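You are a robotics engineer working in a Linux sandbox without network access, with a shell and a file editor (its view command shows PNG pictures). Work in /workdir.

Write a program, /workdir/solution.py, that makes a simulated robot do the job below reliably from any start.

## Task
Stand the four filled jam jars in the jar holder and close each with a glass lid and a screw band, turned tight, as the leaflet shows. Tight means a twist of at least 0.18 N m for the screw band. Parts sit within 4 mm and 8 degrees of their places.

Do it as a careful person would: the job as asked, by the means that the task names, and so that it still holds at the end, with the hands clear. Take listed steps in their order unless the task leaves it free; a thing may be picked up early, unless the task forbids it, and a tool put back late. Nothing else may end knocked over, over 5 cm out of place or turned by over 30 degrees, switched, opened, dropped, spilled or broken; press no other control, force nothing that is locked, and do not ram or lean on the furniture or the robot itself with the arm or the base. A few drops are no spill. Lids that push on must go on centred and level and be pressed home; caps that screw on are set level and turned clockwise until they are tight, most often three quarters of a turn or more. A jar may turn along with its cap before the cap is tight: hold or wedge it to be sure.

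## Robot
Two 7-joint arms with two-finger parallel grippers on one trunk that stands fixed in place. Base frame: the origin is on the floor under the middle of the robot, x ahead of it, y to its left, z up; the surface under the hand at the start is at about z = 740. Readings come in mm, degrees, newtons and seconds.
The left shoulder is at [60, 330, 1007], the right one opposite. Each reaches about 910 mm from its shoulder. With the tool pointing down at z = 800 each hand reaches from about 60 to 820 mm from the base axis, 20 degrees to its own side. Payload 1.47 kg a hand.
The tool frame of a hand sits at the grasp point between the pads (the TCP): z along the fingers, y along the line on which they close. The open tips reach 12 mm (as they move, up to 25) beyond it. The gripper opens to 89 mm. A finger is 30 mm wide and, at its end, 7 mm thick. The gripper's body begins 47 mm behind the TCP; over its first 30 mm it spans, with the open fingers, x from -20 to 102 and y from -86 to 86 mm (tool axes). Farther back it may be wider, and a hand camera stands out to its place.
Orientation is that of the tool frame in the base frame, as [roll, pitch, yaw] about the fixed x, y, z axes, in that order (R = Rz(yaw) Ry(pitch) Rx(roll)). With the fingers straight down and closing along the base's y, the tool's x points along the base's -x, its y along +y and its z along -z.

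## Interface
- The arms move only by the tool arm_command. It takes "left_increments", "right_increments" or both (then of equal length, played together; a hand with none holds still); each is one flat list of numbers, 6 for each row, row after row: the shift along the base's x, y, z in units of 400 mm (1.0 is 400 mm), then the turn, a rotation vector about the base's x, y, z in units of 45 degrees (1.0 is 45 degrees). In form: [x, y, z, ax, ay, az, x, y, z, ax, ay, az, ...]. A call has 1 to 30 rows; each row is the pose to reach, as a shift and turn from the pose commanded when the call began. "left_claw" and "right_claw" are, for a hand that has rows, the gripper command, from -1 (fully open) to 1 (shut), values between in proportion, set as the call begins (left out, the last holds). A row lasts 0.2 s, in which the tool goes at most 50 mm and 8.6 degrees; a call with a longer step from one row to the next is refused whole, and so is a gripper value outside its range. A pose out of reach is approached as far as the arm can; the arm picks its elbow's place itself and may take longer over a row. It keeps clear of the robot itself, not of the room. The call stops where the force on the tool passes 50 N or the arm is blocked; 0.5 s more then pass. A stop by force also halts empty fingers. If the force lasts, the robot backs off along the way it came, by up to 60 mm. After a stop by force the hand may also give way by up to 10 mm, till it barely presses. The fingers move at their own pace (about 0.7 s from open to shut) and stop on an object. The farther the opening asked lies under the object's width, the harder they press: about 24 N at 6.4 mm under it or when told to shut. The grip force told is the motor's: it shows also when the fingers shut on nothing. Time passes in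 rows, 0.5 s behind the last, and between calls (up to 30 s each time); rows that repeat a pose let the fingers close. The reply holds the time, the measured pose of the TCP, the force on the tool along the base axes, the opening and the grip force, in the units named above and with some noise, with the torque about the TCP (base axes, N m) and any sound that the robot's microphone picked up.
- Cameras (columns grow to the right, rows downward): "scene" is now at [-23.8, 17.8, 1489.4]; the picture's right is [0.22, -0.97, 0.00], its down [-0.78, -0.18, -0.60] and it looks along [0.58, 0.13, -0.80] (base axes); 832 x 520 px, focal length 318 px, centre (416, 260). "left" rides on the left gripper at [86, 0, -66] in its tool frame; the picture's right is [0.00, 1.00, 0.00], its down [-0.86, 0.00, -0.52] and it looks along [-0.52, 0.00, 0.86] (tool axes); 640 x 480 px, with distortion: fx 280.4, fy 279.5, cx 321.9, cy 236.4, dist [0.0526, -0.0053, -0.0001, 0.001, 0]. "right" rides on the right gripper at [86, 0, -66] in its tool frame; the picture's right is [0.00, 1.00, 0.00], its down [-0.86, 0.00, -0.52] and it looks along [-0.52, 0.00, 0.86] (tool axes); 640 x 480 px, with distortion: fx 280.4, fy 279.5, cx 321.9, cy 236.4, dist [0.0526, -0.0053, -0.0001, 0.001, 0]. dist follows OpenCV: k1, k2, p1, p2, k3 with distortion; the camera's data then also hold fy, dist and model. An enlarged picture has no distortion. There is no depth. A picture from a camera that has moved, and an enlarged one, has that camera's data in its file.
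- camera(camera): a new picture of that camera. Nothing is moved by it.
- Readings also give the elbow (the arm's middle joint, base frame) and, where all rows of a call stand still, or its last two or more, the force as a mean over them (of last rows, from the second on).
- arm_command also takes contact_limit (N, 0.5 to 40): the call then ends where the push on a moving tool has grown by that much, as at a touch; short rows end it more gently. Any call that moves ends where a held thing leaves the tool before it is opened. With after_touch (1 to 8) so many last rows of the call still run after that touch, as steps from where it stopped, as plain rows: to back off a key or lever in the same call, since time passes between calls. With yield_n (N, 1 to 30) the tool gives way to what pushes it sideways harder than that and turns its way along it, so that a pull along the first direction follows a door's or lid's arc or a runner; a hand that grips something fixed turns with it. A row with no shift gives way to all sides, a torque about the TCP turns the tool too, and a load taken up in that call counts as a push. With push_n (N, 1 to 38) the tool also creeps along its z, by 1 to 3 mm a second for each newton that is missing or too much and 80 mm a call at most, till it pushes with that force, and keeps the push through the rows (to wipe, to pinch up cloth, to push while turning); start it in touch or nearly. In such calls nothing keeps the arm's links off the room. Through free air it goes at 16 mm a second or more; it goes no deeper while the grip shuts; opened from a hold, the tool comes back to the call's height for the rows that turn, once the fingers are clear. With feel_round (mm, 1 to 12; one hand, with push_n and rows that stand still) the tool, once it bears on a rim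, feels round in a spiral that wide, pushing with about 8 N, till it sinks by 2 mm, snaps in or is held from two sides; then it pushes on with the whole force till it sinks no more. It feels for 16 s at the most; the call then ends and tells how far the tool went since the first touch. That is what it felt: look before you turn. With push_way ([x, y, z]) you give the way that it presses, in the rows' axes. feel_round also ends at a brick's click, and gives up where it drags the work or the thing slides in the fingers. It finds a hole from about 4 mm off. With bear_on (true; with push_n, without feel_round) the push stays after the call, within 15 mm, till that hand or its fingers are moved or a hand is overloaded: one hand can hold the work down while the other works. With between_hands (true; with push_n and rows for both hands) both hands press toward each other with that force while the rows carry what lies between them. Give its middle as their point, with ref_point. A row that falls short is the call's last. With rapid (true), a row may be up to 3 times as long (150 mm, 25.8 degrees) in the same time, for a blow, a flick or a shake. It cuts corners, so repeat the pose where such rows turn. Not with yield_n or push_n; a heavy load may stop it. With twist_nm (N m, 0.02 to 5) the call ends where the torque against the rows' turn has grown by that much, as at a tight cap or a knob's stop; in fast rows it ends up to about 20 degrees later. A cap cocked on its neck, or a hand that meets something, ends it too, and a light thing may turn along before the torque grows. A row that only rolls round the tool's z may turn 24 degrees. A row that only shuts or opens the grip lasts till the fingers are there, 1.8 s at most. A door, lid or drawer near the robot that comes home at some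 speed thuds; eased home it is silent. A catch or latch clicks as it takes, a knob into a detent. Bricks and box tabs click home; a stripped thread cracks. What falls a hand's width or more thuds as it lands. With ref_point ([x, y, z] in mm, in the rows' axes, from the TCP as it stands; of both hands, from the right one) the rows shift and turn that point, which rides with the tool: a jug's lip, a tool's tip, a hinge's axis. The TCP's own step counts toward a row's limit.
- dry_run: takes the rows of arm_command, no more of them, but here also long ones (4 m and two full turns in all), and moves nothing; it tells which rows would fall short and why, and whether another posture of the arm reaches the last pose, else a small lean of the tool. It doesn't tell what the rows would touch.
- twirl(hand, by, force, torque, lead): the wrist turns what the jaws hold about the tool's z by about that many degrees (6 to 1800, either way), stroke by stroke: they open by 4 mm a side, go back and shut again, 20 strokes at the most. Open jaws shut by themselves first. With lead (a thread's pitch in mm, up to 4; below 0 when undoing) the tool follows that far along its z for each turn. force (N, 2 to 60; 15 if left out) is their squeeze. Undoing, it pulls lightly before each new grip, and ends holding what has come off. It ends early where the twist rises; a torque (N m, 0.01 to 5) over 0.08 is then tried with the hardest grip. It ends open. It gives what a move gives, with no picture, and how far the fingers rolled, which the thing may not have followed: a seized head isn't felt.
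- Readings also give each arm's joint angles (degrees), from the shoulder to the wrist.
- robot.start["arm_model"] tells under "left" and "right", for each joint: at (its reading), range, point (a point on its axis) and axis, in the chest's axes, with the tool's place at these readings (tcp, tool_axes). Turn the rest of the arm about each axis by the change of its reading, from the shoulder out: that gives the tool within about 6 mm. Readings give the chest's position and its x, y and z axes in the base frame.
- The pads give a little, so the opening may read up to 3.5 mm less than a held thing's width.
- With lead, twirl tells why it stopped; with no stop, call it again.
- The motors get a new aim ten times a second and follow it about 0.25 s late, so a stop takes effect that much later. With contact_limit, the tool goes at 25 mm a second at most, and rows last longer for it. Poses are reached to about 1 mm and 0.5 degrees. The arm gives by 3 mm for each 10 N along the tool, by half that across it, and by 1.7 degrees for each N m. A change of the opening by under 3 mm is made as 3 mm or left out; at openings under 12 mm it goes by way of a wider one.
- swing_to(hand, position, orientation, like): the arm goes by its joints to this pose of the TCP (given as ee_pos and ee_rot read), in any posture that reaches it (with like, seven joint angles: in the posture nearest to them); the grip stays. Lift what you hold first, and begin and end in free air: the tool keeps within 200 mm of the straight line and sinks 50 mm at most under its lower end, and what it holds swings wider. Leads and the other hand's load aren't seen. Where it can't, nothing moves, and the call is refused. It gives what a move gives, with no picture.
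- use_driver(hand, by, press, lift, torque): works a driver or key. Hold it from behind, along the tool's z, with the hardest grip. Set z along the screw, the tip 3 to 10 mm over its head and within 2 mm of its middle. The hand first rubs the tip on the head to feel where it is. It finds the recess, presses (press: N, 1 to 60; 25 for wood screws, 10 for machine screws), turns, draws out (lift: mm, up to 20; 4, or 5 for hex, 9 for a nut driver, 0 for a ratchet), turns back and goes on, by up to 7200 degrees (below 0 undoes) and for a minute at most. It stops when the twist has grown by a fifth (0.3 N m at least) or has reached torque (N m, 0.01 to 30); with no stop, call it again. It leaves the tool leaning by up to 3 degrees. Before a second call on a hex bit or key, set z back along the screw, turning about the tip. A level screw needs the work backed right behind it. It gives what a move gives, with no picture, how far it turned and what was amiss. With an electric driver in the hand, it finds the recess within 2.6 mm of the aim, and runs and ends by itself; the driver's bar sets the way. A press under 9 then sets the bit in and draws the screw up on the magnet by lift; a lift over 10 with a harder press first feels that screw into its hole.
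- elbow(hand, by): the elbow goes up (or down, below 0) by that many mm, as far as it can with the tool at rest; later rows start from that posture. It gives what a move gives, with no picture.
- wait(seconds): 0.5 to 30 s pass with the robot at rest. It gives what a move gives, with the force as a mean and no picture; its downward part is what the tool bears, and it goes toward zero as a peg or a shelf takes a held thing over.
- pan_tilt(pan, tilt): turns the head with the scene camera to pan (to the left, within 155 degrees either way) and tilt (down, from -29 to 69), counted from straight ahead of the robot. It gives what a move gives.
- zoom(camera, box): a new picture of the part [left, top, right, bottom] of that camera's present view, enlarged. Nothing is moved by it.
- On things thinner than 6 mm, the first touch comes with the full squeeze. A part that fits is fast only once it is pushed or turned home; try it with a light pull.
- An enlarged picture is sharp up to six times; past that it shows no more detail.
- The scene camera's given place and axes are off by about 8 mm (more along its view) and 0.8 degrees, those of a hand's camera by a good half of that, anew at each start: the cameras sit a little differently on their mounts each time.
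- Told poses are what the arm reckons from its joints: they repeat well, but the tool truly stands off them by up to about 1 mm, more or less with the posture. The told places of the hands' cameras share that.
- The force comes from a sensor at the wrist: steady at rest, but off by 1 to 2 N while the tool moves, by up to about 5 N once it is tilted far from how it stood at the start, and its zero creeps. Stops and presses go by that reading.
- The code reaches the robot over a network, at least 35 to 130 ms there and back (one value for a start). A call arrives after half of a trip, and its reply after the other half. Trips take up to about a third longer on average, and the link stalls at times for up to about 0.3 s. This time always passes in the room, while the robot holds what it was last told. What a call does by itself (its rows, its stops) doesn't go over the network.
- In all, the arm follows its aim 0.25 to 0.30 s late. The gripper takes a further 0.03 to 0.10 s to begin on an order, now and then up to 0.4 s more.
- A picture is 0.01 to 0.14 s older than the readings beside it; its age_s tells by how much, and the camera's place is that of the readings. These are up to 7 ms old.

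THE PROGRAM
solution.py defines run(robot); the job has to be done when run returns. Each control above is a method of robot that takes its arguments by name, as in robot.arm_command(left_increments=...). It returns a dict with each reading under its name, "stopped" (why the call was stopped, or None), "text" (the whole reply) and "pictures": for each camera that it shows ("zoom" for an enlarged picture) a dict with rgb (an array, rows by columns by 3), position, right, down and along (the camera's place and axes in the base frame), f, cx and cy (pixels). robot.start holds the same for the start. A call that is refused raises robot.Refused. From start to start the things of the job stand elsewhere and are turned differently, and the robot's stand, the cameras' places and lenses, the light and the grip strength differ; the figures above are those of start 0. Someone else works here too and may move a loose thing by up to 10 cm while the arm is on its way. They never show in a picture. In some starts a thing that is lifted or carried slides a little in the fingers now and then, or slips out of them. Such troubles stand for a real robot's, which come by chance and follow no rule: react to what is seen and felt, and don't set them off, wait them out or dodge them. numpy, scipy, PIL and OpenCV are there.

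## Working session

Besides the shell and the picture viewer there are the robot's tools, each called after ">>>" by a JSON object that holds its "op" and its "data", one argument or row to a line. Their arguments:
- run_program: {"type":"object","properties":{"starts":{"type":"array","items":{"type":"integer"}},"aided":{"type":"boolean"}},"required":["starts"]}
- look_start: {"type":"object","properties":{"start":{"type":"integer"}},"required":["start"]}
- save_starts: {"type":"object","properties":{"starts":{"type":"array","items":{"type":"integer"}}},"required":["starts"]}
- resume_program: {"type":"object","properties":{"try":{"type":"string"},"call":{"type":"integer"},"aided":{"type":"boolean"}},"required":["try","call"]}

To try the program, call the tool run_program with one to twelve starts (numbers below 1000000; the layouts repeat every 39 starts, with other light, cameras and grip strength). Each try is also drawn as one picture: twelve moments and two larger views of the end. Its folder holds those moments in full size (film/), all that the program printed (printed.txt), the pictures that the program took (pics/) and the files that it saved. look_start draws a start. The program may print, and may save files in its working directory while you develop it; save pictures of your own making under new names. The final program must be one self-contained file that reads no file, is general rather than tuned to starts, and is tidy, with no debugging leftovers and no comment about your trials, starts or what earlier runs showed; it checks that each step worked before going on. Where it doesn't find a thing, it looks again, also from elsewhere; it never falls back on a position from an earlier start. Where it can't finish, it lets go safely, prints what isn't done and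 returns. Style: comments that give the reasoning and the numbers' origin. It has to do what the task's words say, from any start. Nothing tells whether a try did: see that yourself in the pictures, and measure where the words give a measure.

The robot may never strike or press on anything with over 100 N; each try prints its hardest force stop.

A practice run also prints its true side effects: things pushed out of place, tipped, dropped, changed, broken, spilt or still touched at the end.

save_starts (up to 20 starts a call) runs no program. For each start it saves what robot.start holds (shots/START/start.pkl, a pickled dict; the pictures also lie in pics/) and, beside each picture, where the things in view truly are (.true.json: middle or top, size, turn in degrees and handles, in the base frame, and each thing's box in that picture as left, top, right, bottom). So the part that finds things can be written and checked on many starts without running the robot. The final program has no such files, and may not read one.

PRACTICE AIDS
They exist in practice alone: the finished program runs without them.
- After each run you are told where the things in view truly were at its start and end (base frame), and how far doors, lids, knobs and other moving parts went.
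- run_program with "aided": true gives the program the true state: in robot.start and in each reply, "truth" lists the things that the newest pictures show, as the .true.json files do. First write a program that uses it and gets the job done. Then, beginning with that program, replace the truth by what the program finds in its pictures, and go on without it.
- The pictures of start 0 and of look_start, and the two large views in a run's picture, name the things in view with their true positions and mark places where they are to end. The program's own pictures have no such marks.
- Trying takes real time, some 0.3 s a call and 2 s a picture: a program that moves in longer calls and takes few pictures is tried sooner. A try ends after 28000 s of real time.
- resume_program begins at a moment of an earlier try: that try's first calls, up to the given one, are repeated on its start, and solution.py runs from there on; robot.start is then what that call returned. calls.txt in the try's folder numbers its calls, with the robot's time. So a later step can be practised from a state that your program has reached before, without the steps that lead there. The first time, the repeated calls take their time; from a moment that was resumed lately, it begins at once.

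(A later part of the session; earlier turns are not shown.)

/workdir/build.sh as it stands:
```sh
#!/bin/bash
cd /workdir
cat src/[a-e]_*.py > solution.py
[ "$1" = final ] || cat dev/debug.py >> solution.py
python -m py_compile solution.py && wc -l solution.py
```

```bash
cd /workdir && cat src/c_table.py src/d_arm.py
```

```text
# ---------------------------------------------------------------------------------------------
# What is on the table
# ---------------------------------------------------------------------------------------------

@dataclass(eq=False)
class Part:
    kind: Kind
    place: np.ndarray  # under its middle
    yaw: float = 0.0


class Table:
    """The fixtures, the holder and the loose parts: everything a hand has to keep clear of."""

    def __init__(self, views, centre, yaw):
        self.centre, self.yaw = centre, yaw
        # Each stack begins with its socket and grows by a jar, a lid and a band.
        self.stacks = [[Part(SOCKET, centre + turn('z', yaw) @ offset + BOARD_TOP * UP, yaw + 30)]
                       for offset in SOCKET_OFFSETS]
        self.loose = []
        self.grid = grid = Grid((200, -750), (1200, 800), 5.0)
        red, yellow, _ = from_above(views, grid, TABLE)
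        # The table's own colour varies by under 0.06, the palest fixture differs by 0.2.
        bare = cv2.blur(np.nan_to_num(np.abs(red) + np.abs(yellow), nan=1.0), (3, 3)) < 0.12
        bare |= self.off_board(np.stack([grid.x, grid.y, 0 * grid.x], -1)) < 20
        patches, _ = ndimage.label(bare)
        foreign = (patches != np.bincount(patches[bare]).argmax()).astype(np.uint8)
        # No part of the job covers a square of 90 mm, so what does is a fixture, or unseen.
        fixed = cv2.morphologyEx(foreign, cv2.MORPH_OPEN, grid.square(90), borderValue=0)
        fixed[-10:] = 1
        # One that hides the table up to the far end stands upright: a wall, or a leaflet, which
        # leans back at a slope of 1.7. The others are boards with things under 30 mm high on them.
        upright = np.cumprod(fixed[::-1], axis=0)[::-1]
        # A leaflet's sides run straight back from its foot; the wedge that it hides beside them is bare.
        depth = upright.sum(0).astype(float)
        depth = np.where(depth > ndimage.maximum_filter1d(depth, 21) - 4, depth, ndimage.minimum_filter1d(depth, 21))
        behind_foot = grid.step * (np.arange(1 - len(fixed), 1)[:, None] + depth)
        height = np.maximum(30.0 * (fixed - upright), 1.7 * behind_foot)
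        levels = (np.arange(70) + 0.5) * grid.step
        self.room = ndimage.distance_transform_edt(levels > height[..., None], sampling=grid.step) - grid.step / 2

    def off_board(self, points):
        """Level distance from the holder's board."""
        local = np.abs((points - self.centre) @ turn('z', self.yaw))[..., :2]
        return np.linalg.norm(np.maximum(local - BOARD_HALF, 0), axis=-1)

    def off_fixtures(self, points):
        level = np.clip((points[..., 2] - TABLE) // self.grid.step, 0, self.room.shape[2] - 1).astype(int)
        return self.room[(*self.grid.cell(points), level)]

    def clearance(self, points, spared=()):
        """The least distance from these points to anything but the table top and the spared parts."""
        z = points[..., 2]
        least = min(self.off_fixtures(points).min(),
                    np.hypot(self.off_board(points), np.maximum(z - TABLE - BOARD_TOP, 0)).min())
        for part in itertools.chain(self.loose, *self.stacks):
            if part not in spared:
                beside = np.hypot(points[..., 0] - part.place[0], points[..., 1] - part.place[1]) - part.kind.radius
                above = z - part.place[2] - part.kind.height
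                least = min(least, np.hypot(np.maximum(beside, 0), np.maximum(above, 0)).min())
        return least

    def has_room_for(self, place):
        """Whether a part that isn't on the map yet could stand here."""
        return (self.off_board(place) > 10 and self.off_fixtures(place) > 10
                and all(apart(place, part.place) > 35 for part in self.loose))

    def lying(self, kind):
        return [part for part in self.loose if part.kind is kind]

    def waiting_for(self, kind):
        """The stacks whose next part is of this kind."""
        return [stack for stack in self.stacks if len(stack) == 1 + KINDS.index(kind)]


# ---------------------------------------------------------------------------------------------
# The arms
# ---------------------------------------------------------------------------------------------

class Trouble(Exception):
    """A step didn't work out."""


@dataclass(frozen=True)
class Pose:
    """Of the TCP. The tool's x, the camera's side, has bearing `yaw`; the fingers lean that way by `tilt`."""
    place: np.ndarray
    yaw: float
    tilt: float = 0.0

    @property
    def axes(self):
        return turn('xyz', [180, -self.tilt, self.yaw])

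    def shifted(self, by):
        return replace(self, place=self.place + by)

    def at_height(self, z):
        return self.shifted((z - self.place[2]) * UP)


@dataclass(frozen=True)
class Load:
    """A part in the hand: its foot in tool axes, and the tilt of the tool at which it stands upright."""
    kind: Kind
    offset: np.ndarray
    tilt: float

    def pose_over(self, place, yaw):
        """The tool's pose when the part stands at this place."""
        pose = Pose(place, yaw, self.tilt)
        return pose.shifted(-pose.axes @ self.offset)


def ideal_load(kind, tilt):
    """How to hold a part: the pads' lower corner at kind.tips, and kind.hold well inside that corner."""
    rise, lean = kind.hold - kind.tips, math.radians(tilt)
    from_side = min(15.0, rise / 2 / max(math.sin(lean), 1e-6))  # the pads are 30 wide
    from_end = (rise - from_side * math.sin(lean)) / math.cos(lean)
    held_at = np.array([from_side - 15, 0, finger_reach(kind.width) - from_end])
    return Load(kind, held_at - Pose(0 * UP, 0, tilt).axes.T @ (kind.hold * UP), tilt)


def finger_reach(gap):
    """How far the tips stand beyond the TCP; they swing on an arc, measured from the side."""
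    return float(np.interp(gap, [20, 44, 52, 62, 75, 89], [25.1, 23.6, 22.5, 20.6, 17.1, 12.1]))


@functools.lru_cache(maxsize=None)
def hand_outline(gap):
    """Points on the gripper at this opening, in tool axes, from side views of it."""
    tip, pad, knuckle = finger_reach(gap), gap / 2, 50 + 0.42 * gap
    boxes = [((-15, 15), (pad, pad + 7), (tip - 10, tip)),  # fingertip
             ((-15, 15), (pad, pad + 13), (tip - 50, tip - 10)),  # finger
             ((-8, 8), (pad, (pad + 13 + knuckle) / 2), (-50, tip - 50)),  # its link
             ((-8, 8), (pad, knuckle), (-80, -45)),  # its knuckle
             ((-30, 35), (0, 52), (-160, -47)),  # body
             ((-52, 45), (0, 45), (-250, -80)),  # connector and wrist
             ((35, 112), (0, 20), (-100, -52))]  # camera
    half = []
    for box in boxes:
        lines = [np.linspace(low, high, math.ceil((high - low) / 12) + 1) for low, high in box]
        points = np.array(list(itertools.product(*lines)))
        half.append(points[((points == np.min(box, 1)) | (points == np.max(box, 1))).any(1)])
    half = np.vstack(half)
    return np.vstack([half, half * [1, -1, 1]])


class Camera:
    def __init__(self, robot, name):
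        self.robot, self.name = robot, name
        self.mount = np.zeros(6)

    def view(self):
        return View(self.robot.camera(camera=self.name)['pictures'][self.name], self.mount)

    def close_up(self, wide, middle, radius):
        """An enlarged view of what lies within `radius` of a point; `wide` is the present view."""
        half = float(wide.scale(middle)) * radius * np.array([wide.width / wide.height, 1])
        size = np.array([wide.width, wide.height])
        half = np.minimum(half, size / 2)
        centre = np.clip(wide.project(middle), half, size - half)
        box = np.r_[centre - half, centre + half].tolist()
        return View(self.robot.zoom(camera=self.name, box=box)['pictures']['zoom'], self.mount)


class Arm:
    def __init__(self, robot, name, side):
        self.robot, self.name, self.side = robot, name, side
        self.shoulder = np.array([60.0, 330.0 * side, 1007.0])
        self.camera = Camera(robot, name)
        self.readings = dict(robot.start)
        self.parked = False
        self.load = None

    def call(self, control, **arguments):
        """Works a control that moves this arm, and returns why it stopped early, if it did."""
        self.readings = getattr(self.robot, control)(**arguments)
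        self.parked = False
        return self.readings['stopped']

    @property
    def place(self):
        return np.array(self.readings[self.name + '_ee_pos'])

    @property
    def axes(self):
        return turn('xyz', self.readings[self.name + '_ee_rot'])

    @property
    def pose(self):
        _, pitch, yaw = self.readings[self.name + '_ee_rot']
        return Pose(self.place, yaw, -pitch)

    @property
    def gap(self):
        return self.readings[self.name + '_finger_gap']

    @property
    def force(self):
        return np.array(self.readings[self.name + '_ft_force'])

    def heading(self, place):
        return math.degrees(math.atan2(place[1] - self.shoulder[1], place[0] - self.shoulder[0]))

    def roll(self, pose):
        """The yaw counted from the arm's heading. The last joint follows it, and ends at 175."""
        return wrap(pose.yaw - self.heading(pose.place))

    def wrist(self, pose):
        """By the arm model it lies 247 behind the TCP and 76 off the tool's axis, toward the shoulder."""
        along = pose.axes[:, 2]
        toward = self.shoulder - pose.place
        return pose.place - 247 * along + 76 * unit(toward - (toward @ along) * along)

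    def stretch(self, pose):
        return float(np.linalg.norm(self.wrist(pose) - self.shoulder))

    def reaches(self, pose):
        # Straight, the arm spans 649. Within 210 of the shoulder it folds against its base, and
        # reaching inward to less than 360 it throws its elbow outward, where a wall may stand.
        nearest = 210 + np.clip(1.2 * self.side * (self.shoulder[1] - pose.place[1]), 0, 150)
        return self.stretch(pose) < 644 and apart(pose.place, self.shoulder) > nearest and abs(self.roll(pose)) < 150

    def line(self, start, goal, step):
        """Poses on the way, at most `step` mm and 7.5 degrees apart.

        The way curves round the shoulder, so it stays in reach, and it never rolls past the last joint's end.
        """
        ends = [(apart(pose.place, self.shoulder), self.heading(pose.place), pose.place[2], self.roll(pose), pose.tilt)
                for pose in (start, goal)]
        for count in itertools.count(2):
            poses = [Pose(self.shoulder + reach * direction(heading), heading + roll, tilt).at_height(z)
                     for reach, heading, z, roll, tilt in np.linspace(*ends, count)]
            if all(np.linalg.norm(b.place - a.place) < step and math.hypot(wrap(b.yaw - a.yaw), b.tilt - a.tilt) < 7.5
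                   for a, b in zip(poses, poses[1:])):
                return poses[1:]

    def follow(self, poses, **options):
        """Runs through the poses, 30 to a call. Returns why it stopped early, if it did."""
        for first in range(0, len(poses), 30):
            rows = [np.r_[(pose.place - self.place) / 400,
                          Rotation.from_matrix(pose.axes @ self.axes.T).as_rotvec(degrees=True) / 45]
                    for pose in poses[first:first + 30]]
            stopped = self.call('arm_command', **{self.name + '_increments': np.ravel(rows).tolist()}, **options)
            if stopped:
                return stopped
        return None

    def move(self, goal, step=35.0):
        """A straight move through free air."""
        for _ in range(2):  # an arm that was pressing on something springs back and needs a second go
            stopped = self.follow(self.line(self.pose, goal, step))
            if stopped:
                raise Trouble(f'the {self.name} arm was {stopped}')
            if np.linalg.norm(self.place - goal.place) < 4:
                return
        raise Trouble(f'the {self.name} arm fell short')

    def feel(self, goal, force, step=2.5):
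        """A slow move that ends at a touch. The stop lags, so short rows keep the touch light."""
        return self.follow(self.line(self.pose, goal, step), contact_limit=force)

    def grip(self, gap):
        """Drives the fingers to this opening; 0 squeezes whatever is between them."""
        self.call('arm_command', **{self.name + '_increments': [0.0] * 12,
                                    self.name + '_claw': float(np.clip(1 - 2 * gap / 89, -1, 1))})

    def park(self):
        """High and straight before the shoulder: out of the head camera's way, the elbow on top, the roll midway."""
        if not self.parked:
            stopped = self.call('swing_to', hand=self.name, position=[480, 350 * self.side, 1100],
                                orientation=[180, 0, 0], like=[-3, -11, 0, 107, 0, 84, -3])
            if stopped:
                raise Trouble(f'the {self.name} arm was {stopped}')
            self.parked = True
```

```bash
cd /workdir && cat src/e_job.py; cat dev/debug.py; cat dev/sum.sh
```

```text
# ---------------------------------------------------------------------------------------------
# The job
# ---------------------------------------------------------------------------------------------

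TRAVEL = TABLE + 160  # TCP height at which a held jar passes 15 mm and more over a closed one
SLACK = 12.0  # the fingers open this much wider than a part
ASIDE = 55.0  # held back by this much, a part doesn't hide the place where it is to go
TILTS = (0, 15, 30, 40, 50, 58)  # leaning the fingers outward adds up to 150 mm of reach
FOUND = 0.55  # least score of a fit: a part scores 0.6 to 0.9, clutter up to 0.5
TWIST = 0.3  # N m; well over the 0.18 asked for


class Job:
    def __init__(self, robot):
        self.robot = robot
        self.arms = (Arm(robot, 'left', 1), Arm(robot, 'right', -1))
        self.head = Camera(robot, 'scene')
        self.table = None
        self.tight = []

    # --- Moving about ---

    def stow(self, arm):
        if not arm.parked:
            if arm.place[2] < TRAVEL - 5:
                arm.move(arm.pose.at_height(TRAVEL))
            if abs(arm.pose.tilt) > 5:  # stretched out and leaning: draw in before the joints swing
                arm.move(Pose(arm.shoulder + 450 * direction(arm.heading(arm.place)), arm.heading(arm.place)))
            arm.park()

    def travel(self, arm, goal):
        """Up, across and down, with the other arm out of the way; a small correction goes straight."""
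        for other in self.arms:
            if other is not arm:
                self.stow(other)
        if apart(arm.place, goal.place) > 15 or abs(wrap(arm.pose.yaw - goal.yaw)) > 15:
            for z in (TRAVEL, TRAVEL + 50, TRAVEL + 100):
                start, end = (pose.at_height(max(z, pose.place[2])) for pose in (arm.pose, goal))
                if all(self.table.off_fixtures(pose.place + hand_outline(89) @ pose.axes.T).min() > 10
                       for pose in arm.line(start, end, 20)):
                    break
            for pose in (start, end):
                if np.linalg.norm(pose.place - arm.place) > 5 or abs(wrap(arm.pose.yaw - pose.yaw)) > 5:
                    arm.move(pose)
            if end.place[2] - goal.place[2] < 1:
                return
        arm.move(goal)

    def best_pose(self, arm, load, part, spared, most_roll=150):
        """The cost and the pose of the best way to hold a part that stands as `part` does."""
        heading = arm.heading(part.place)
        yaws = part.yaw + np.arange(0, 360, 60) if load.kind.six_sided else heading + np.arange(-135, 136, 15)
        outline = hand_outline(load.kind.width + SLACK)
        best = (math.inf, None)
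        for yaw in yaws:
            pose = load.pose_over(part.place, yaw)
            high = pose.at_height(TRAVEL)
            poses = (pose, high, high.shifted(-ASIDE * direction(yaw))) if part.place[2] > TABLE + 5 else (pose, high)
            if all(map(arm.reaches, poses)) and abs(arm.roll(pose)) < (most_roll if abs(load.tilt) < 20 else 65):
                room = min(self.table.clearance(pose.place + outline @ pose.axes.T, spared),
                           self.table.clearance(arm.wrist(pose)) - 60, arm.wrist(pose)[2] - TABLE - 60)
                # Room counts most; then a wrist that needn't lean, turn far or be stretched to the end.
                cost = (300 / np.clip(room, 0.1, 25) + abs(load.tilt) + abs(arm.roll(pose) - arm.roll(arm.pose)) / 50
                        + max(max(map(arm.stretch, poses)) - 632, 0))
                if room > 2 and cost < best[0]:
                    best = (cost, pose)
        return best

    # --- Looking ---

    def overview(self, pan=0):
        """Four enlarged head pictures that cover all the table within reach."""
        for arm in self.arms:
            self.stow(arm)
        self.robot.pan_tilt(pan=pan, tilt=52)
        wide = self.head.view()
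        return [self.head.close_up(wide, np.array([x, y, TABLE]), 212) for x in (430, 760) for y in (-260, 290)]

    def prepare(self):
        """Finds the holder, calibrates the three cameras on it and maps the table."""
        for pan in (0, 25, -25):
            views = self.overview(pan)
            seen = spot_holder(views, WORKSPACE)
            close = seen and self.head.close_up(self.head.view(), seen[0], 120)
            sighting = seen and sight_holder(close, *seen)
            if sighting is not None:
                break
        else:
            raise Trouble('the jar holder is not to be seen')
        self.table = Table(views, *seen)
        centre, yaw = seen
        for arm in reversed(self.arms):
            centre, yaw = self.calibrate(arm, centre)
        # The holder is known by now; the head camera is off by about 8 mm, more along its view, and 0.8 degrees.
        self.head.mount = fit_mount([close], [sighting], centre, yaw, (0.1, 0.1, 0.1, 8, 8, 14, 0.8, 0.8, 0.8))[2]
        views = [View(view.picture, self.head.mount) for view in views]
        self.table = Table(views, centre, yaw)
        for kind in reversed(KINDS):
            self.collect(kind, views, WORKSPACE)

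    def calibrate(self, arm, centre):
        """Finds the hand camera's mount and the holder's pose from three views, with the wrist rolled between them."""
        heading = arm.heading(centre)
        station = centre - max(apart(centre, arm.shoulder) - 630, 0) * direction(heading)
        looks = []
        for roll, sideways in ((-100, 50), (0, -50), (100, 50), (50, 0), (-50, 0), (-100, -50)):
            bearing = heading + roll * arm.side
            self.travel(arm, Pose(station + sideways * direction(bearing + 90), bearing).at_height(TRAVEL))
            wide = arm.camera.view()
            seen = spot_holder([wide], Grid(centre - 180, centre + 180, 2.5))
            close = seen and arm.camera.close_up(wide, seen[0] + BOARD_TOP * UP, 105)
            sighting = seen and sight_holder(close, *seen)
            if sighting is None:
                continue
            for earlier in itertools.combinations(looks, 2):  # the mount is off by about 5 mm and 0.5 degrees
                *pose, mount, miss = fit_mount(*zip(*earlier, (close, sighting)), *seen, (20, 20, 5, 5, 5, 7, 0.5, 0.5, 0.5))
                if miss < 0.3:  # three true sightings agree to about 0.1 mm
                    arm.camera.mount = mount
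                    return pose
            looks.append((close, sighting))
        raise Trouble(f'the {arm.name} hand camera does not show the jar holder')

    def collect(self, kind, views, grid):
        """Puts on the map what the views show of this kind, up to the number still missing."""
        needed = sum(len(stack) <= 1 + KINDS.index(kind) for stack in self.table.stacks)
        for place, _ in spot(kind, views, grid):
            if len(self.table.lying(kind)) < needed and self.table.off_fixtures(place) > 0:
                view = min(views, key=lambda view: np.abs(view.project(place) / [view.width, view.height] - 0.5).max())
                # A jar's red patch stretches along the line of sight, so it may stand well off its middle.
                search = (30, 30, 0, 0, 0, 30) if kind is JAR else (6, 6, 0, 0, 0, 0)
                place, axes, share = locate(view, kind, place, np.eye(3), search, (5, 5, 0, 0, 0, 10 * kind.six_sided))
                if share > FOUND and self.table.has_room_for(place):
                    self.table.loose.append(Part(kind, np.r_[place[:2], TABLE], bearing_of(axes)))

    def scan(self, arm, kind, place):
        """Looks for parts with a hand camera, from high above this place or as near to it as the arm gets."""
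        heading = arm.heading(place)
        station = arm.shoulder + np.clip(apart(place, arm.shoulder), 300, 620) * direction(heading)
        self.travel(arm, Pose(station, heading).at_height(TRAVEL + 70))
        self.collect(kind, [arm.camera.view()], Grid(place - 200, place + 200, 2.5))

    def find(self, kind):
        """Makes sure of a loose part of this kind on the map, looking from more and more places."""
        looks = [lambda: self.collect(kind, self.overview(), WORKSPACE)]
        for arm in self.arms:  # the filled holder hides some of the table from the head
            for x, y in ((700, 100), (700, 350), (400, 350), (400, 100)):
                looks.append(functools.partial(self.scan, arm, kind, np.array([x, y * arm.side, TABLE])))
        for look in looks:
            if not self.table.lying(kind):
                look()
        return bool(self.table.lying(kind))

    def measure(self, arm, part, search=7.0, sunk=0.0):
        """Sets a part's place from a close picture. Returns its lean, or None if it isn't there.

        Its lowest `sunk` mm are hidden in what it stands in.
        """
        kind = part.kind
        view = arm.camera.close_up(arm.camera.view(), part.place + kind.height / 2 * UP, kind.radius + kind.height / 4 + 16)
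        showing = replace(kind, edges=kind.edges.above(sunk)) if sunk else kind
        place, axes, share = locate(view, showing, part.place, turn('z', part.yaw),
                                    (search, search, 0, 0, 0, 12 * kind.six_sided), (5, 5, 2, 2, 2, 5 * kind.six_sided))
        if share < FOUND:
            return None
        part.place, part.yaw = place, bearing_of(axes)
        return math.degrees(math.acos(min(axes[2, 2], 1.0)))

    def measure_load(self, arm):
        """Sees how the part sits in the hand. It can slide along the pads and swivel between them."""
        load, kind = arm.load, arm.load.kind
        if abs(arm.gap - kind.width) > 3.5:
            raise Trouble(f'the {kind.name} is no longer held')
        place, axes = arm.place + arm.axes @ load.offset, arm.axes @ Pose(0 * UP, 0, load.tilt).axes.T
        view = arm.camera.close_up(arm.camera.view(), place + axes[:, 2] * kind.height / 2, kind.radius + kind.height / 4 + 16)
        # Clutter behind the part can mimic a small swivel, so one is looked for only if a slide doesn't explain the picture.
        for search, swivel in (((4, 0, 8, 0, 0, 0), 0), ((12, 0, 16, 0, 24, 0), 4)):
            seen_at, seen_axes, share = locate(view, kind, place, axes, search, (4, 1, 4, 0, swivel, 0))
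            if share > FOUND:
                up = arm.axes.T @ seen_axes[:, 2]
                arm.load = Load(kind, arm.axes.T @ (seen_at - arm.place), math.degrees(math.atan2(up[0], -up[2])))
                return
        raise Trouble(f'the {kind.name} is not seen in the hand')

    # --- Handling ---

    def reach_round(self, arm, part, load, pose):
        """Brings the open fingers down round a part. False if it wasn't where the map had it.

        Someone may move a part while the arm is on its way, so the last look is from just above it.
        """
        kind = part.kind
        lift = (kind.height - kind.tips + 10) * UP
        if abs(arm.gap - kind.width - SLACK) > 3:
            arm.grip(kind.width + SLACK)
        self.travel(arm, pose.shifted(lift))
        before = replace(part)
        if self.measure(arm, part) is None:
            if part in self.table.loose:
                self.table.loose.remove(part)
                self.scan(arm, kind, part.place)
            return False
        part.place[2] = before.place[2]
        turned = wrap(part.yaw - before.yaw, 60) if kind.six_sided else 0.0
        if apart(before.place, part.place) > 6 or abs(turned) > 8:
            return False
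        pose = load.pose_over(part.place, pose.yaw + turned)
        arm.move(pose.shifted(lift - 5 * UP))
        if arm.feel(pose, 4, step=4):
            arm.move(pose.shifted(lift))
            raise Trouble(f'the fingers met something beside a {kind.name}')
        return True

    def pick(self, arm, part, load, pose):
        if not self.reach_round(arm, part, load, pose):
            return False
        arm.grip(0)
        if abs(arm.gap - part.kind.width) > 3:  # the pads' give and a band's flutes stay within this
            arm.grip(part.kind.width + SLACK)
            raise Trouble(f'the fingers did not close on the {part.kind.name}')
        self.table.loose.remove(part)
        offset = arm.axes.T @ (part.place - arm.place)
        arm.load = replace(load, offset=offset * [1, 0, 1])  # closing centres it between the pads
        arm.move(arm.pose.at_height(TRAVEL), step=25)
        self.measure_load(arm)
        return True

    def set_down(self, arm, goal, yaw, depth):
        """Lowers the held part onto `goal`, whose last `depth` mm are a close fit, and lets go there."""
        kind = arm.load.kind
        for _ in range(3):
            self.travel(arm, arm.load.pose_over(goal + (depth + 15) * UP, yaw))
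            self.measure_load(arm)
            arm.move(arm.load.pose_over(goal + (depth + 6) * UP, yaw), step=10)
            seated, unloaded = arm.load.pose_over(goal, yaw), arm.force
            for force in (5, 10, 15):  # sliding down a chamfer takes a few newtons
                arm.feel(seated.shifted(-8 * UP), force)  # deep enough that the arm's give can't swallow the touch
                short = arm.place[2] - seated.place[2]
                if not 1.5 < short < depth - 0.5:
                    break
                # On a chamfer the sideways force points to the middle.
                seated = seated.shifted(np.clip((arm.force - unloaded) * [0.5, 0.5, 0], -1, 1))
            if abs(arm.gap - kind.width) > 3.5:
                raise Trouble(f'the {kind.name} is no longer held')
            if abs(short) < 4:  # a fingertip may meet the jar's rim just before the lid does; the lid is guided by then
                arm.grip(kind.width + SLACK)
                arm.load = None
                arm.move(arm.pose.shifted((kind.height - kind.tips + 15) * UP), step=15)
                return
        raise Trouble(f'the {kind.name} does not go home')

    def set_aside(self, arm, takers):
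        """Stands the held part on a free spot of the table that these arms reach with upright fingers."""
        kind = arm.load.kind
        spots = [np.array([x, y, TABLE]) for x in range(340, 700, 30) for y in range(-300, 301, 30)]
        spots = [place for place in spots
                 if all(taker.stretch(Pose(place, 0).at_height(TRAVEL)) < 620 for taker in takers)]
        for place in sorted(spots, key=lambda place: apart(place, arm.place) / 20 - min(self.table.clearance(place), 90)):
            part = Part(kind, place, arm.heading(place))
            _, pose = self.best_pose(arm, arm.load, part, ())
            if pose and self.table.clearance(place) > kind.radius + 10:
                self.set_down(arm, place, pose.yaw, 0)
                self.table.loose.append(Part(kind, place, pose.yaw))
                return
        raise Trouble(f'there is no free spot for the {kind.name}')

    def goal_on(self, stack, kind):
        return Part(kind, stack[-1].place + kind.seat * UP, stack[-1].yaw)

    def put_on(self, arm, stack, pose):
        """Sets the held part on a stack, and looks whether it sits there."""
        kind, under = arm.load.kind, stack[-1]
        self.travel(arm, pose.at_height(TRAVEL).shifted(-ASIDE * direction(pose.yaw)))
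        before = replace(under)
        if self.measure(arm, under, 4, SOCKET_WALL + 2 if under.kind is JAR else 0) is None:
            raise Trouble(f'the {under.kind.name} is not seen in its place')
        under.place[2] = before.place[2]
        yaw = pose.yaw + (wrap(under.yaw - before.yaw, 60) if kind.six_sided else 0)
        goal = self.goal_on(stack, kind)
        self.set_down(arm, goal.place, yaw, under.kind.height - kind.seat)
        part = replace(goal)
        lean = self.measure(arm, part, 4, SOCKET_WALL + 2 if kind is JAR else 0)
        if lean is None or lean > 5 or np.linalg.norm(part.place - goal.place) > 4:
            raise Trouble(f'the {kind.name} does not sit on its {under.kind.name}')
        part.place[2] = goal.place[2]
        stack.append(part)

    def tighten(self, stack):
        """Turns a band down. The socket's flats keep the jar from turning along."""
        band, load = stack[-1], ideal_load(BAND, 0)
        # The strokes go about 90 degrees either way, so the wrist begins near the middle of its range.
        cost, pose, arm = min(((cost + 10 * arm.parked, pose, arm) for arm in self.arms
                               for cost, pose in [self.best_pose(arm, load, band, stack, 50)]), key=lambda way: way[0])
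        if pose is None or not self.reach_round(arm, band, load, pose):
            raise Trouble('a band cannot be taken hold of to turn it')
        for _ in range(3):
            stopped = arm.call('twirl', hand=arm.name, by=720, force=15, torque=TWIST, lead=3.5)
            if stopped:
                break
        arm.move(arm.pose.shifted(32 * UP), step=15)
        rest = stack[-2].place[2] + BAND.seat
        band.place[2] = rest - 4.5
        if self.measure(arm, band, 4) is None or band.place[2] > rest - 2.5 or 'torque asked' not in str(stopped):
            raise Trouble('a band did not turn down tight')
        self.tight.append(stack)

    def advance(self, kind):
        """Brings one part onto a stack, or at least to where an arm that reaches the stack can take it."""
        def placing(arm, load, stack):
            return self.best_pose(arm, load, self.goal_on(stack, kind), stack)

        def takers(stack):
            return [arm for arm in self.arms if placing(arm, ideal_load(kind, 0), stack)[1]]

        # The stacks that only one arm reaches come first, while there is still a choice of parts.
        stack = min(self.table.waiting_for(kind), key=lambda stack: (len(takers(stack)), -stack[0].place[0]))
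        ways = []
        for arm, tilt in itertools.product(self.arms, TILTS):
            load = ideal_load(kind, tilt)
            onward = min(placing(arm, load, stack)[0], 100) + 8 * arm.parked
            for part in self.table.lying(kind):
                cost, pose = self.best_pose(arm, load, part, [part])
                ways.append((cost + onward, arm, part, load, pose))
        _, arm, part, load, pose = min(ways, key=lambda way: way[0])
        if pose is None:
            raise Trouble(f'no hand gets at the remaining {kind.name}s')
        if self.pick(arm, part, load, pose):
            cost, pose = placing(arm, arm.load, stack)
            if cost < 120:
                self.put_on(arm, stack, pose)
            else:
                self.set_aside(arm, takers(stack))

    def recover(self):
        """After a trouble: nothing in the hands, and the hands above everything."""
        for arm in self.arms:
            if arm.load and abs(arm.gap - arm.load.kind.width) < 3.5:
                self.set_aside(arm, [arm])
            arm.load = None
            if arm.place[2] < TRAVEL - 5:
                arm.move(arm.pose.at_height(TRAVEL), step=20)

    def repeat(self, step, pending):
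        """Does a step until nothing is pending, getting over the odd trouble."""
        troubles = 0
        for _ in range(30):
            if not pending() or troubles > 5:
                return
            try:
                step()
            except Trouble as trouble:
                print(f'Trying again: {trouble}.')
                troubles += 1
                self.recover()

    def work(self):
        self.prepare()
        for kind in KINDS:  # the leaflet's order
            self.repeat(lambda: self.advance(kind), lambda: self.table.waiting_for(kind) and self.find(kind))

        def slack():
            return [stack for stack in self.table.stacks if stack[-1].kind is BAND and stack not in self.tight]

        self.repeat(lambda: self.tighten(slack()[0]), slack)


def run(robot):
    job = Job(robot)
    try:
        job.work()
    except Trouble as trouble:
        print(f'Giving up: {trouble}.')
    for arm in job.arms:
        job.stow(arm)
    print(f'{len(job.tight)} of 4 jars are closed tight.')


# ===== development wrapper (not part of the final program) =====
import pickle as _pk, time as _tm, traceback as _tb, sys as _sys
np.set_printoptions(precision=1, suppress=True, linewidth=220)
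_LOG = open('log.txt', 'w'); _FITS = []; _ST = {'truth': None, 'calls': 0, 'last': {}}
def _log(*a): print('[%d]' % _ST['calls'], *a, file=_LOG, flush=True)
class _Robot:
    def __init__(s, r): s.r = r; s.start = r.start; s.Refused = r.Refused
    def __getattr__(s, name):
        def f(**kw):
            r = getattr(s.r, name)(**kw); _ST['calls'] += 1
            if 'truth' in r: _ST['truth'] = r['truth']
            extra = {k: v for k, v in r.items() if not k.startswith(('left_', 'right_', 'chest', 'head', 'text', 'truth', 'pictures', 'stopped', 'taken')) and k != 't' and 'times;' not in k and 'joints allow' not in k}
            if name in ('arm_command', 'twirl', 'swing_to'):
                h = kw.get('hand') or ('left' if 'left_increments' in kw else 'right')
                _ST['last'] = r
                _log('   ', name[:5], h[0], np.array(r[h + '_ee_pos']), np.array(r[h + '_ee_rot']), 'F', r[h + '_ft_force'], 'gap', r[h + '_finger_gap'], 'q', np.array(r[h + '_joint angles']).astype(int), 'el', np.array(r[h + '_elbow']).astype(int), 't', r['t'],
                     ('lim %s' % kw['contact_limit']) if 'contact_limit' in kw else '', (r['stopped'] or '')[:110], extra or '')
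            elif extra: _log('   ', name, extra)
            return r
        return f
_locate = locate
_NAMES = {'filled jam jar': 'jar', 'glass jar lid': 'lid', 'screw band': 'band'}
def locate(view, K, origin, axes, search, spread):
    t = _tm.process_time()
    p, A, sh = _locate(view, K, origin, axes, search, spread)
    fr = _sys._getframe(1); edges = K.edges; kind = K.name; who = fr.f_code.co_name + '<' + fr.f_back.f_code.co_name
    tr = [x for x in (_ST['truth'] or []) if _NAMES.get(x['name']) == kind]
    tr = min(tr, key=lambda x: apart(x['centre'], p)) if tr else None
    mid = p + A[:, 2] * K.height / 2
    _log('FIT#%d' % len(_FITS), who, kind, 'share %.2f' % sh, 'at', p, 'moved', axes.T @ (p - origin), Rotation.from_matrix(axes.T @ A).as_euler('xyz', degrees=True), '%.1fs' % (_tm.process_time() - t),
         ('err', np.round(mid - tr['centre'], 1).tolist(), 'tilt', tr['tilt']) if tr else '')
    pic = dict(view.picture); pic['rgb'] = cv2.imencode('.png', pic['rgb'])[1]
    _FITS.append(dict(who=who, kind=kind, pic=pic, mount=view.mount, origin=origin.copy(), axes=axes, search=search, spread=spread, p=p.copy(), A=A, share=sh, truth=tr, zmin=edges.points[:, 2].min()))
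    return p, A, sh
_fit = fit_mount
def fit_mount(views, sightings, centre, yaw, spread):
    c, y, m, miss = _fit(views, sightings, centre, yaw, spread)
    P = HOLDER.edges.points[::2 * RUN] @ turn('z', y).T + c
    _log('CAL', np.round(c, 2).tolist(), round(y, 2), np.round(m, 2).tolist(), 'rms', [round(float(np.sqrt((((View(v.picture, m).project(P) - s) / v.scale(P)[:, None]) ** 2).mean())), 2) for v, s in zip(views, sightings)])
    return c, y, m, miss
def _wrap(name):
    f = getattr(Job, name)
    def g(self, *a, **k):
        _log(name.upper(), *[(x.name if isinstance(x, (Arm, Kind)) else (x.kind.name, np.round(x.place).tolist(), round(x.yaw)) if isinstance(x, Part) else ('pose', round(x.yaw), round(x.tilt, 1)) if isinstance(x, Pose) else np.round(x[0].place).tolist() if isinstance(x, list) and x and isinstance(x[0], Part) else np.round(x, 1).tolist() if isinstance(x, np.ndarray) else '') for x in a])
        try: return f(self, *a, **k)
        except Trouble as e: _log('TROUBLE in', name, e); raise
    setattr(Job, name, g)
for _n in ('pick', 'put_on', 'set_aside', 'set_down', 'tighten', 'scan', 'overview', 'recover'): _wrap(_n)
_run = run
def run(robot):
    try: _run(_Robot(robot))
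    except BaseException: _log(_tb.format_exc()); raise
    finally: _pk.dump(_FITS, open('fits.pkl', 'wb'))
#!/bin/bash
# summary of runs
for r in "$@"; do echo "== $r"; cat $r/printed.txt | cut -c1-200; grep -E 'TROUBLE|Error|SCAN|OVERVIEW|SET_ASIDE|RECOVER' $r/log.txt | tr '\n' ';' | cut -c1-900; echo; done
```

```bash
cd /workdir && ./build.sh && ls runs | tail -20
```

```text
1102 solution.py
011_start0
012_start0
013_start0
014_start1
014_start11
014_start18
014_start3
014_start7
014_start8
015_start1
016_start0
017_start1
017_start15
017_start2
017_start3
017_start4
017_start5
017_start8
017_start9
018_start9
```

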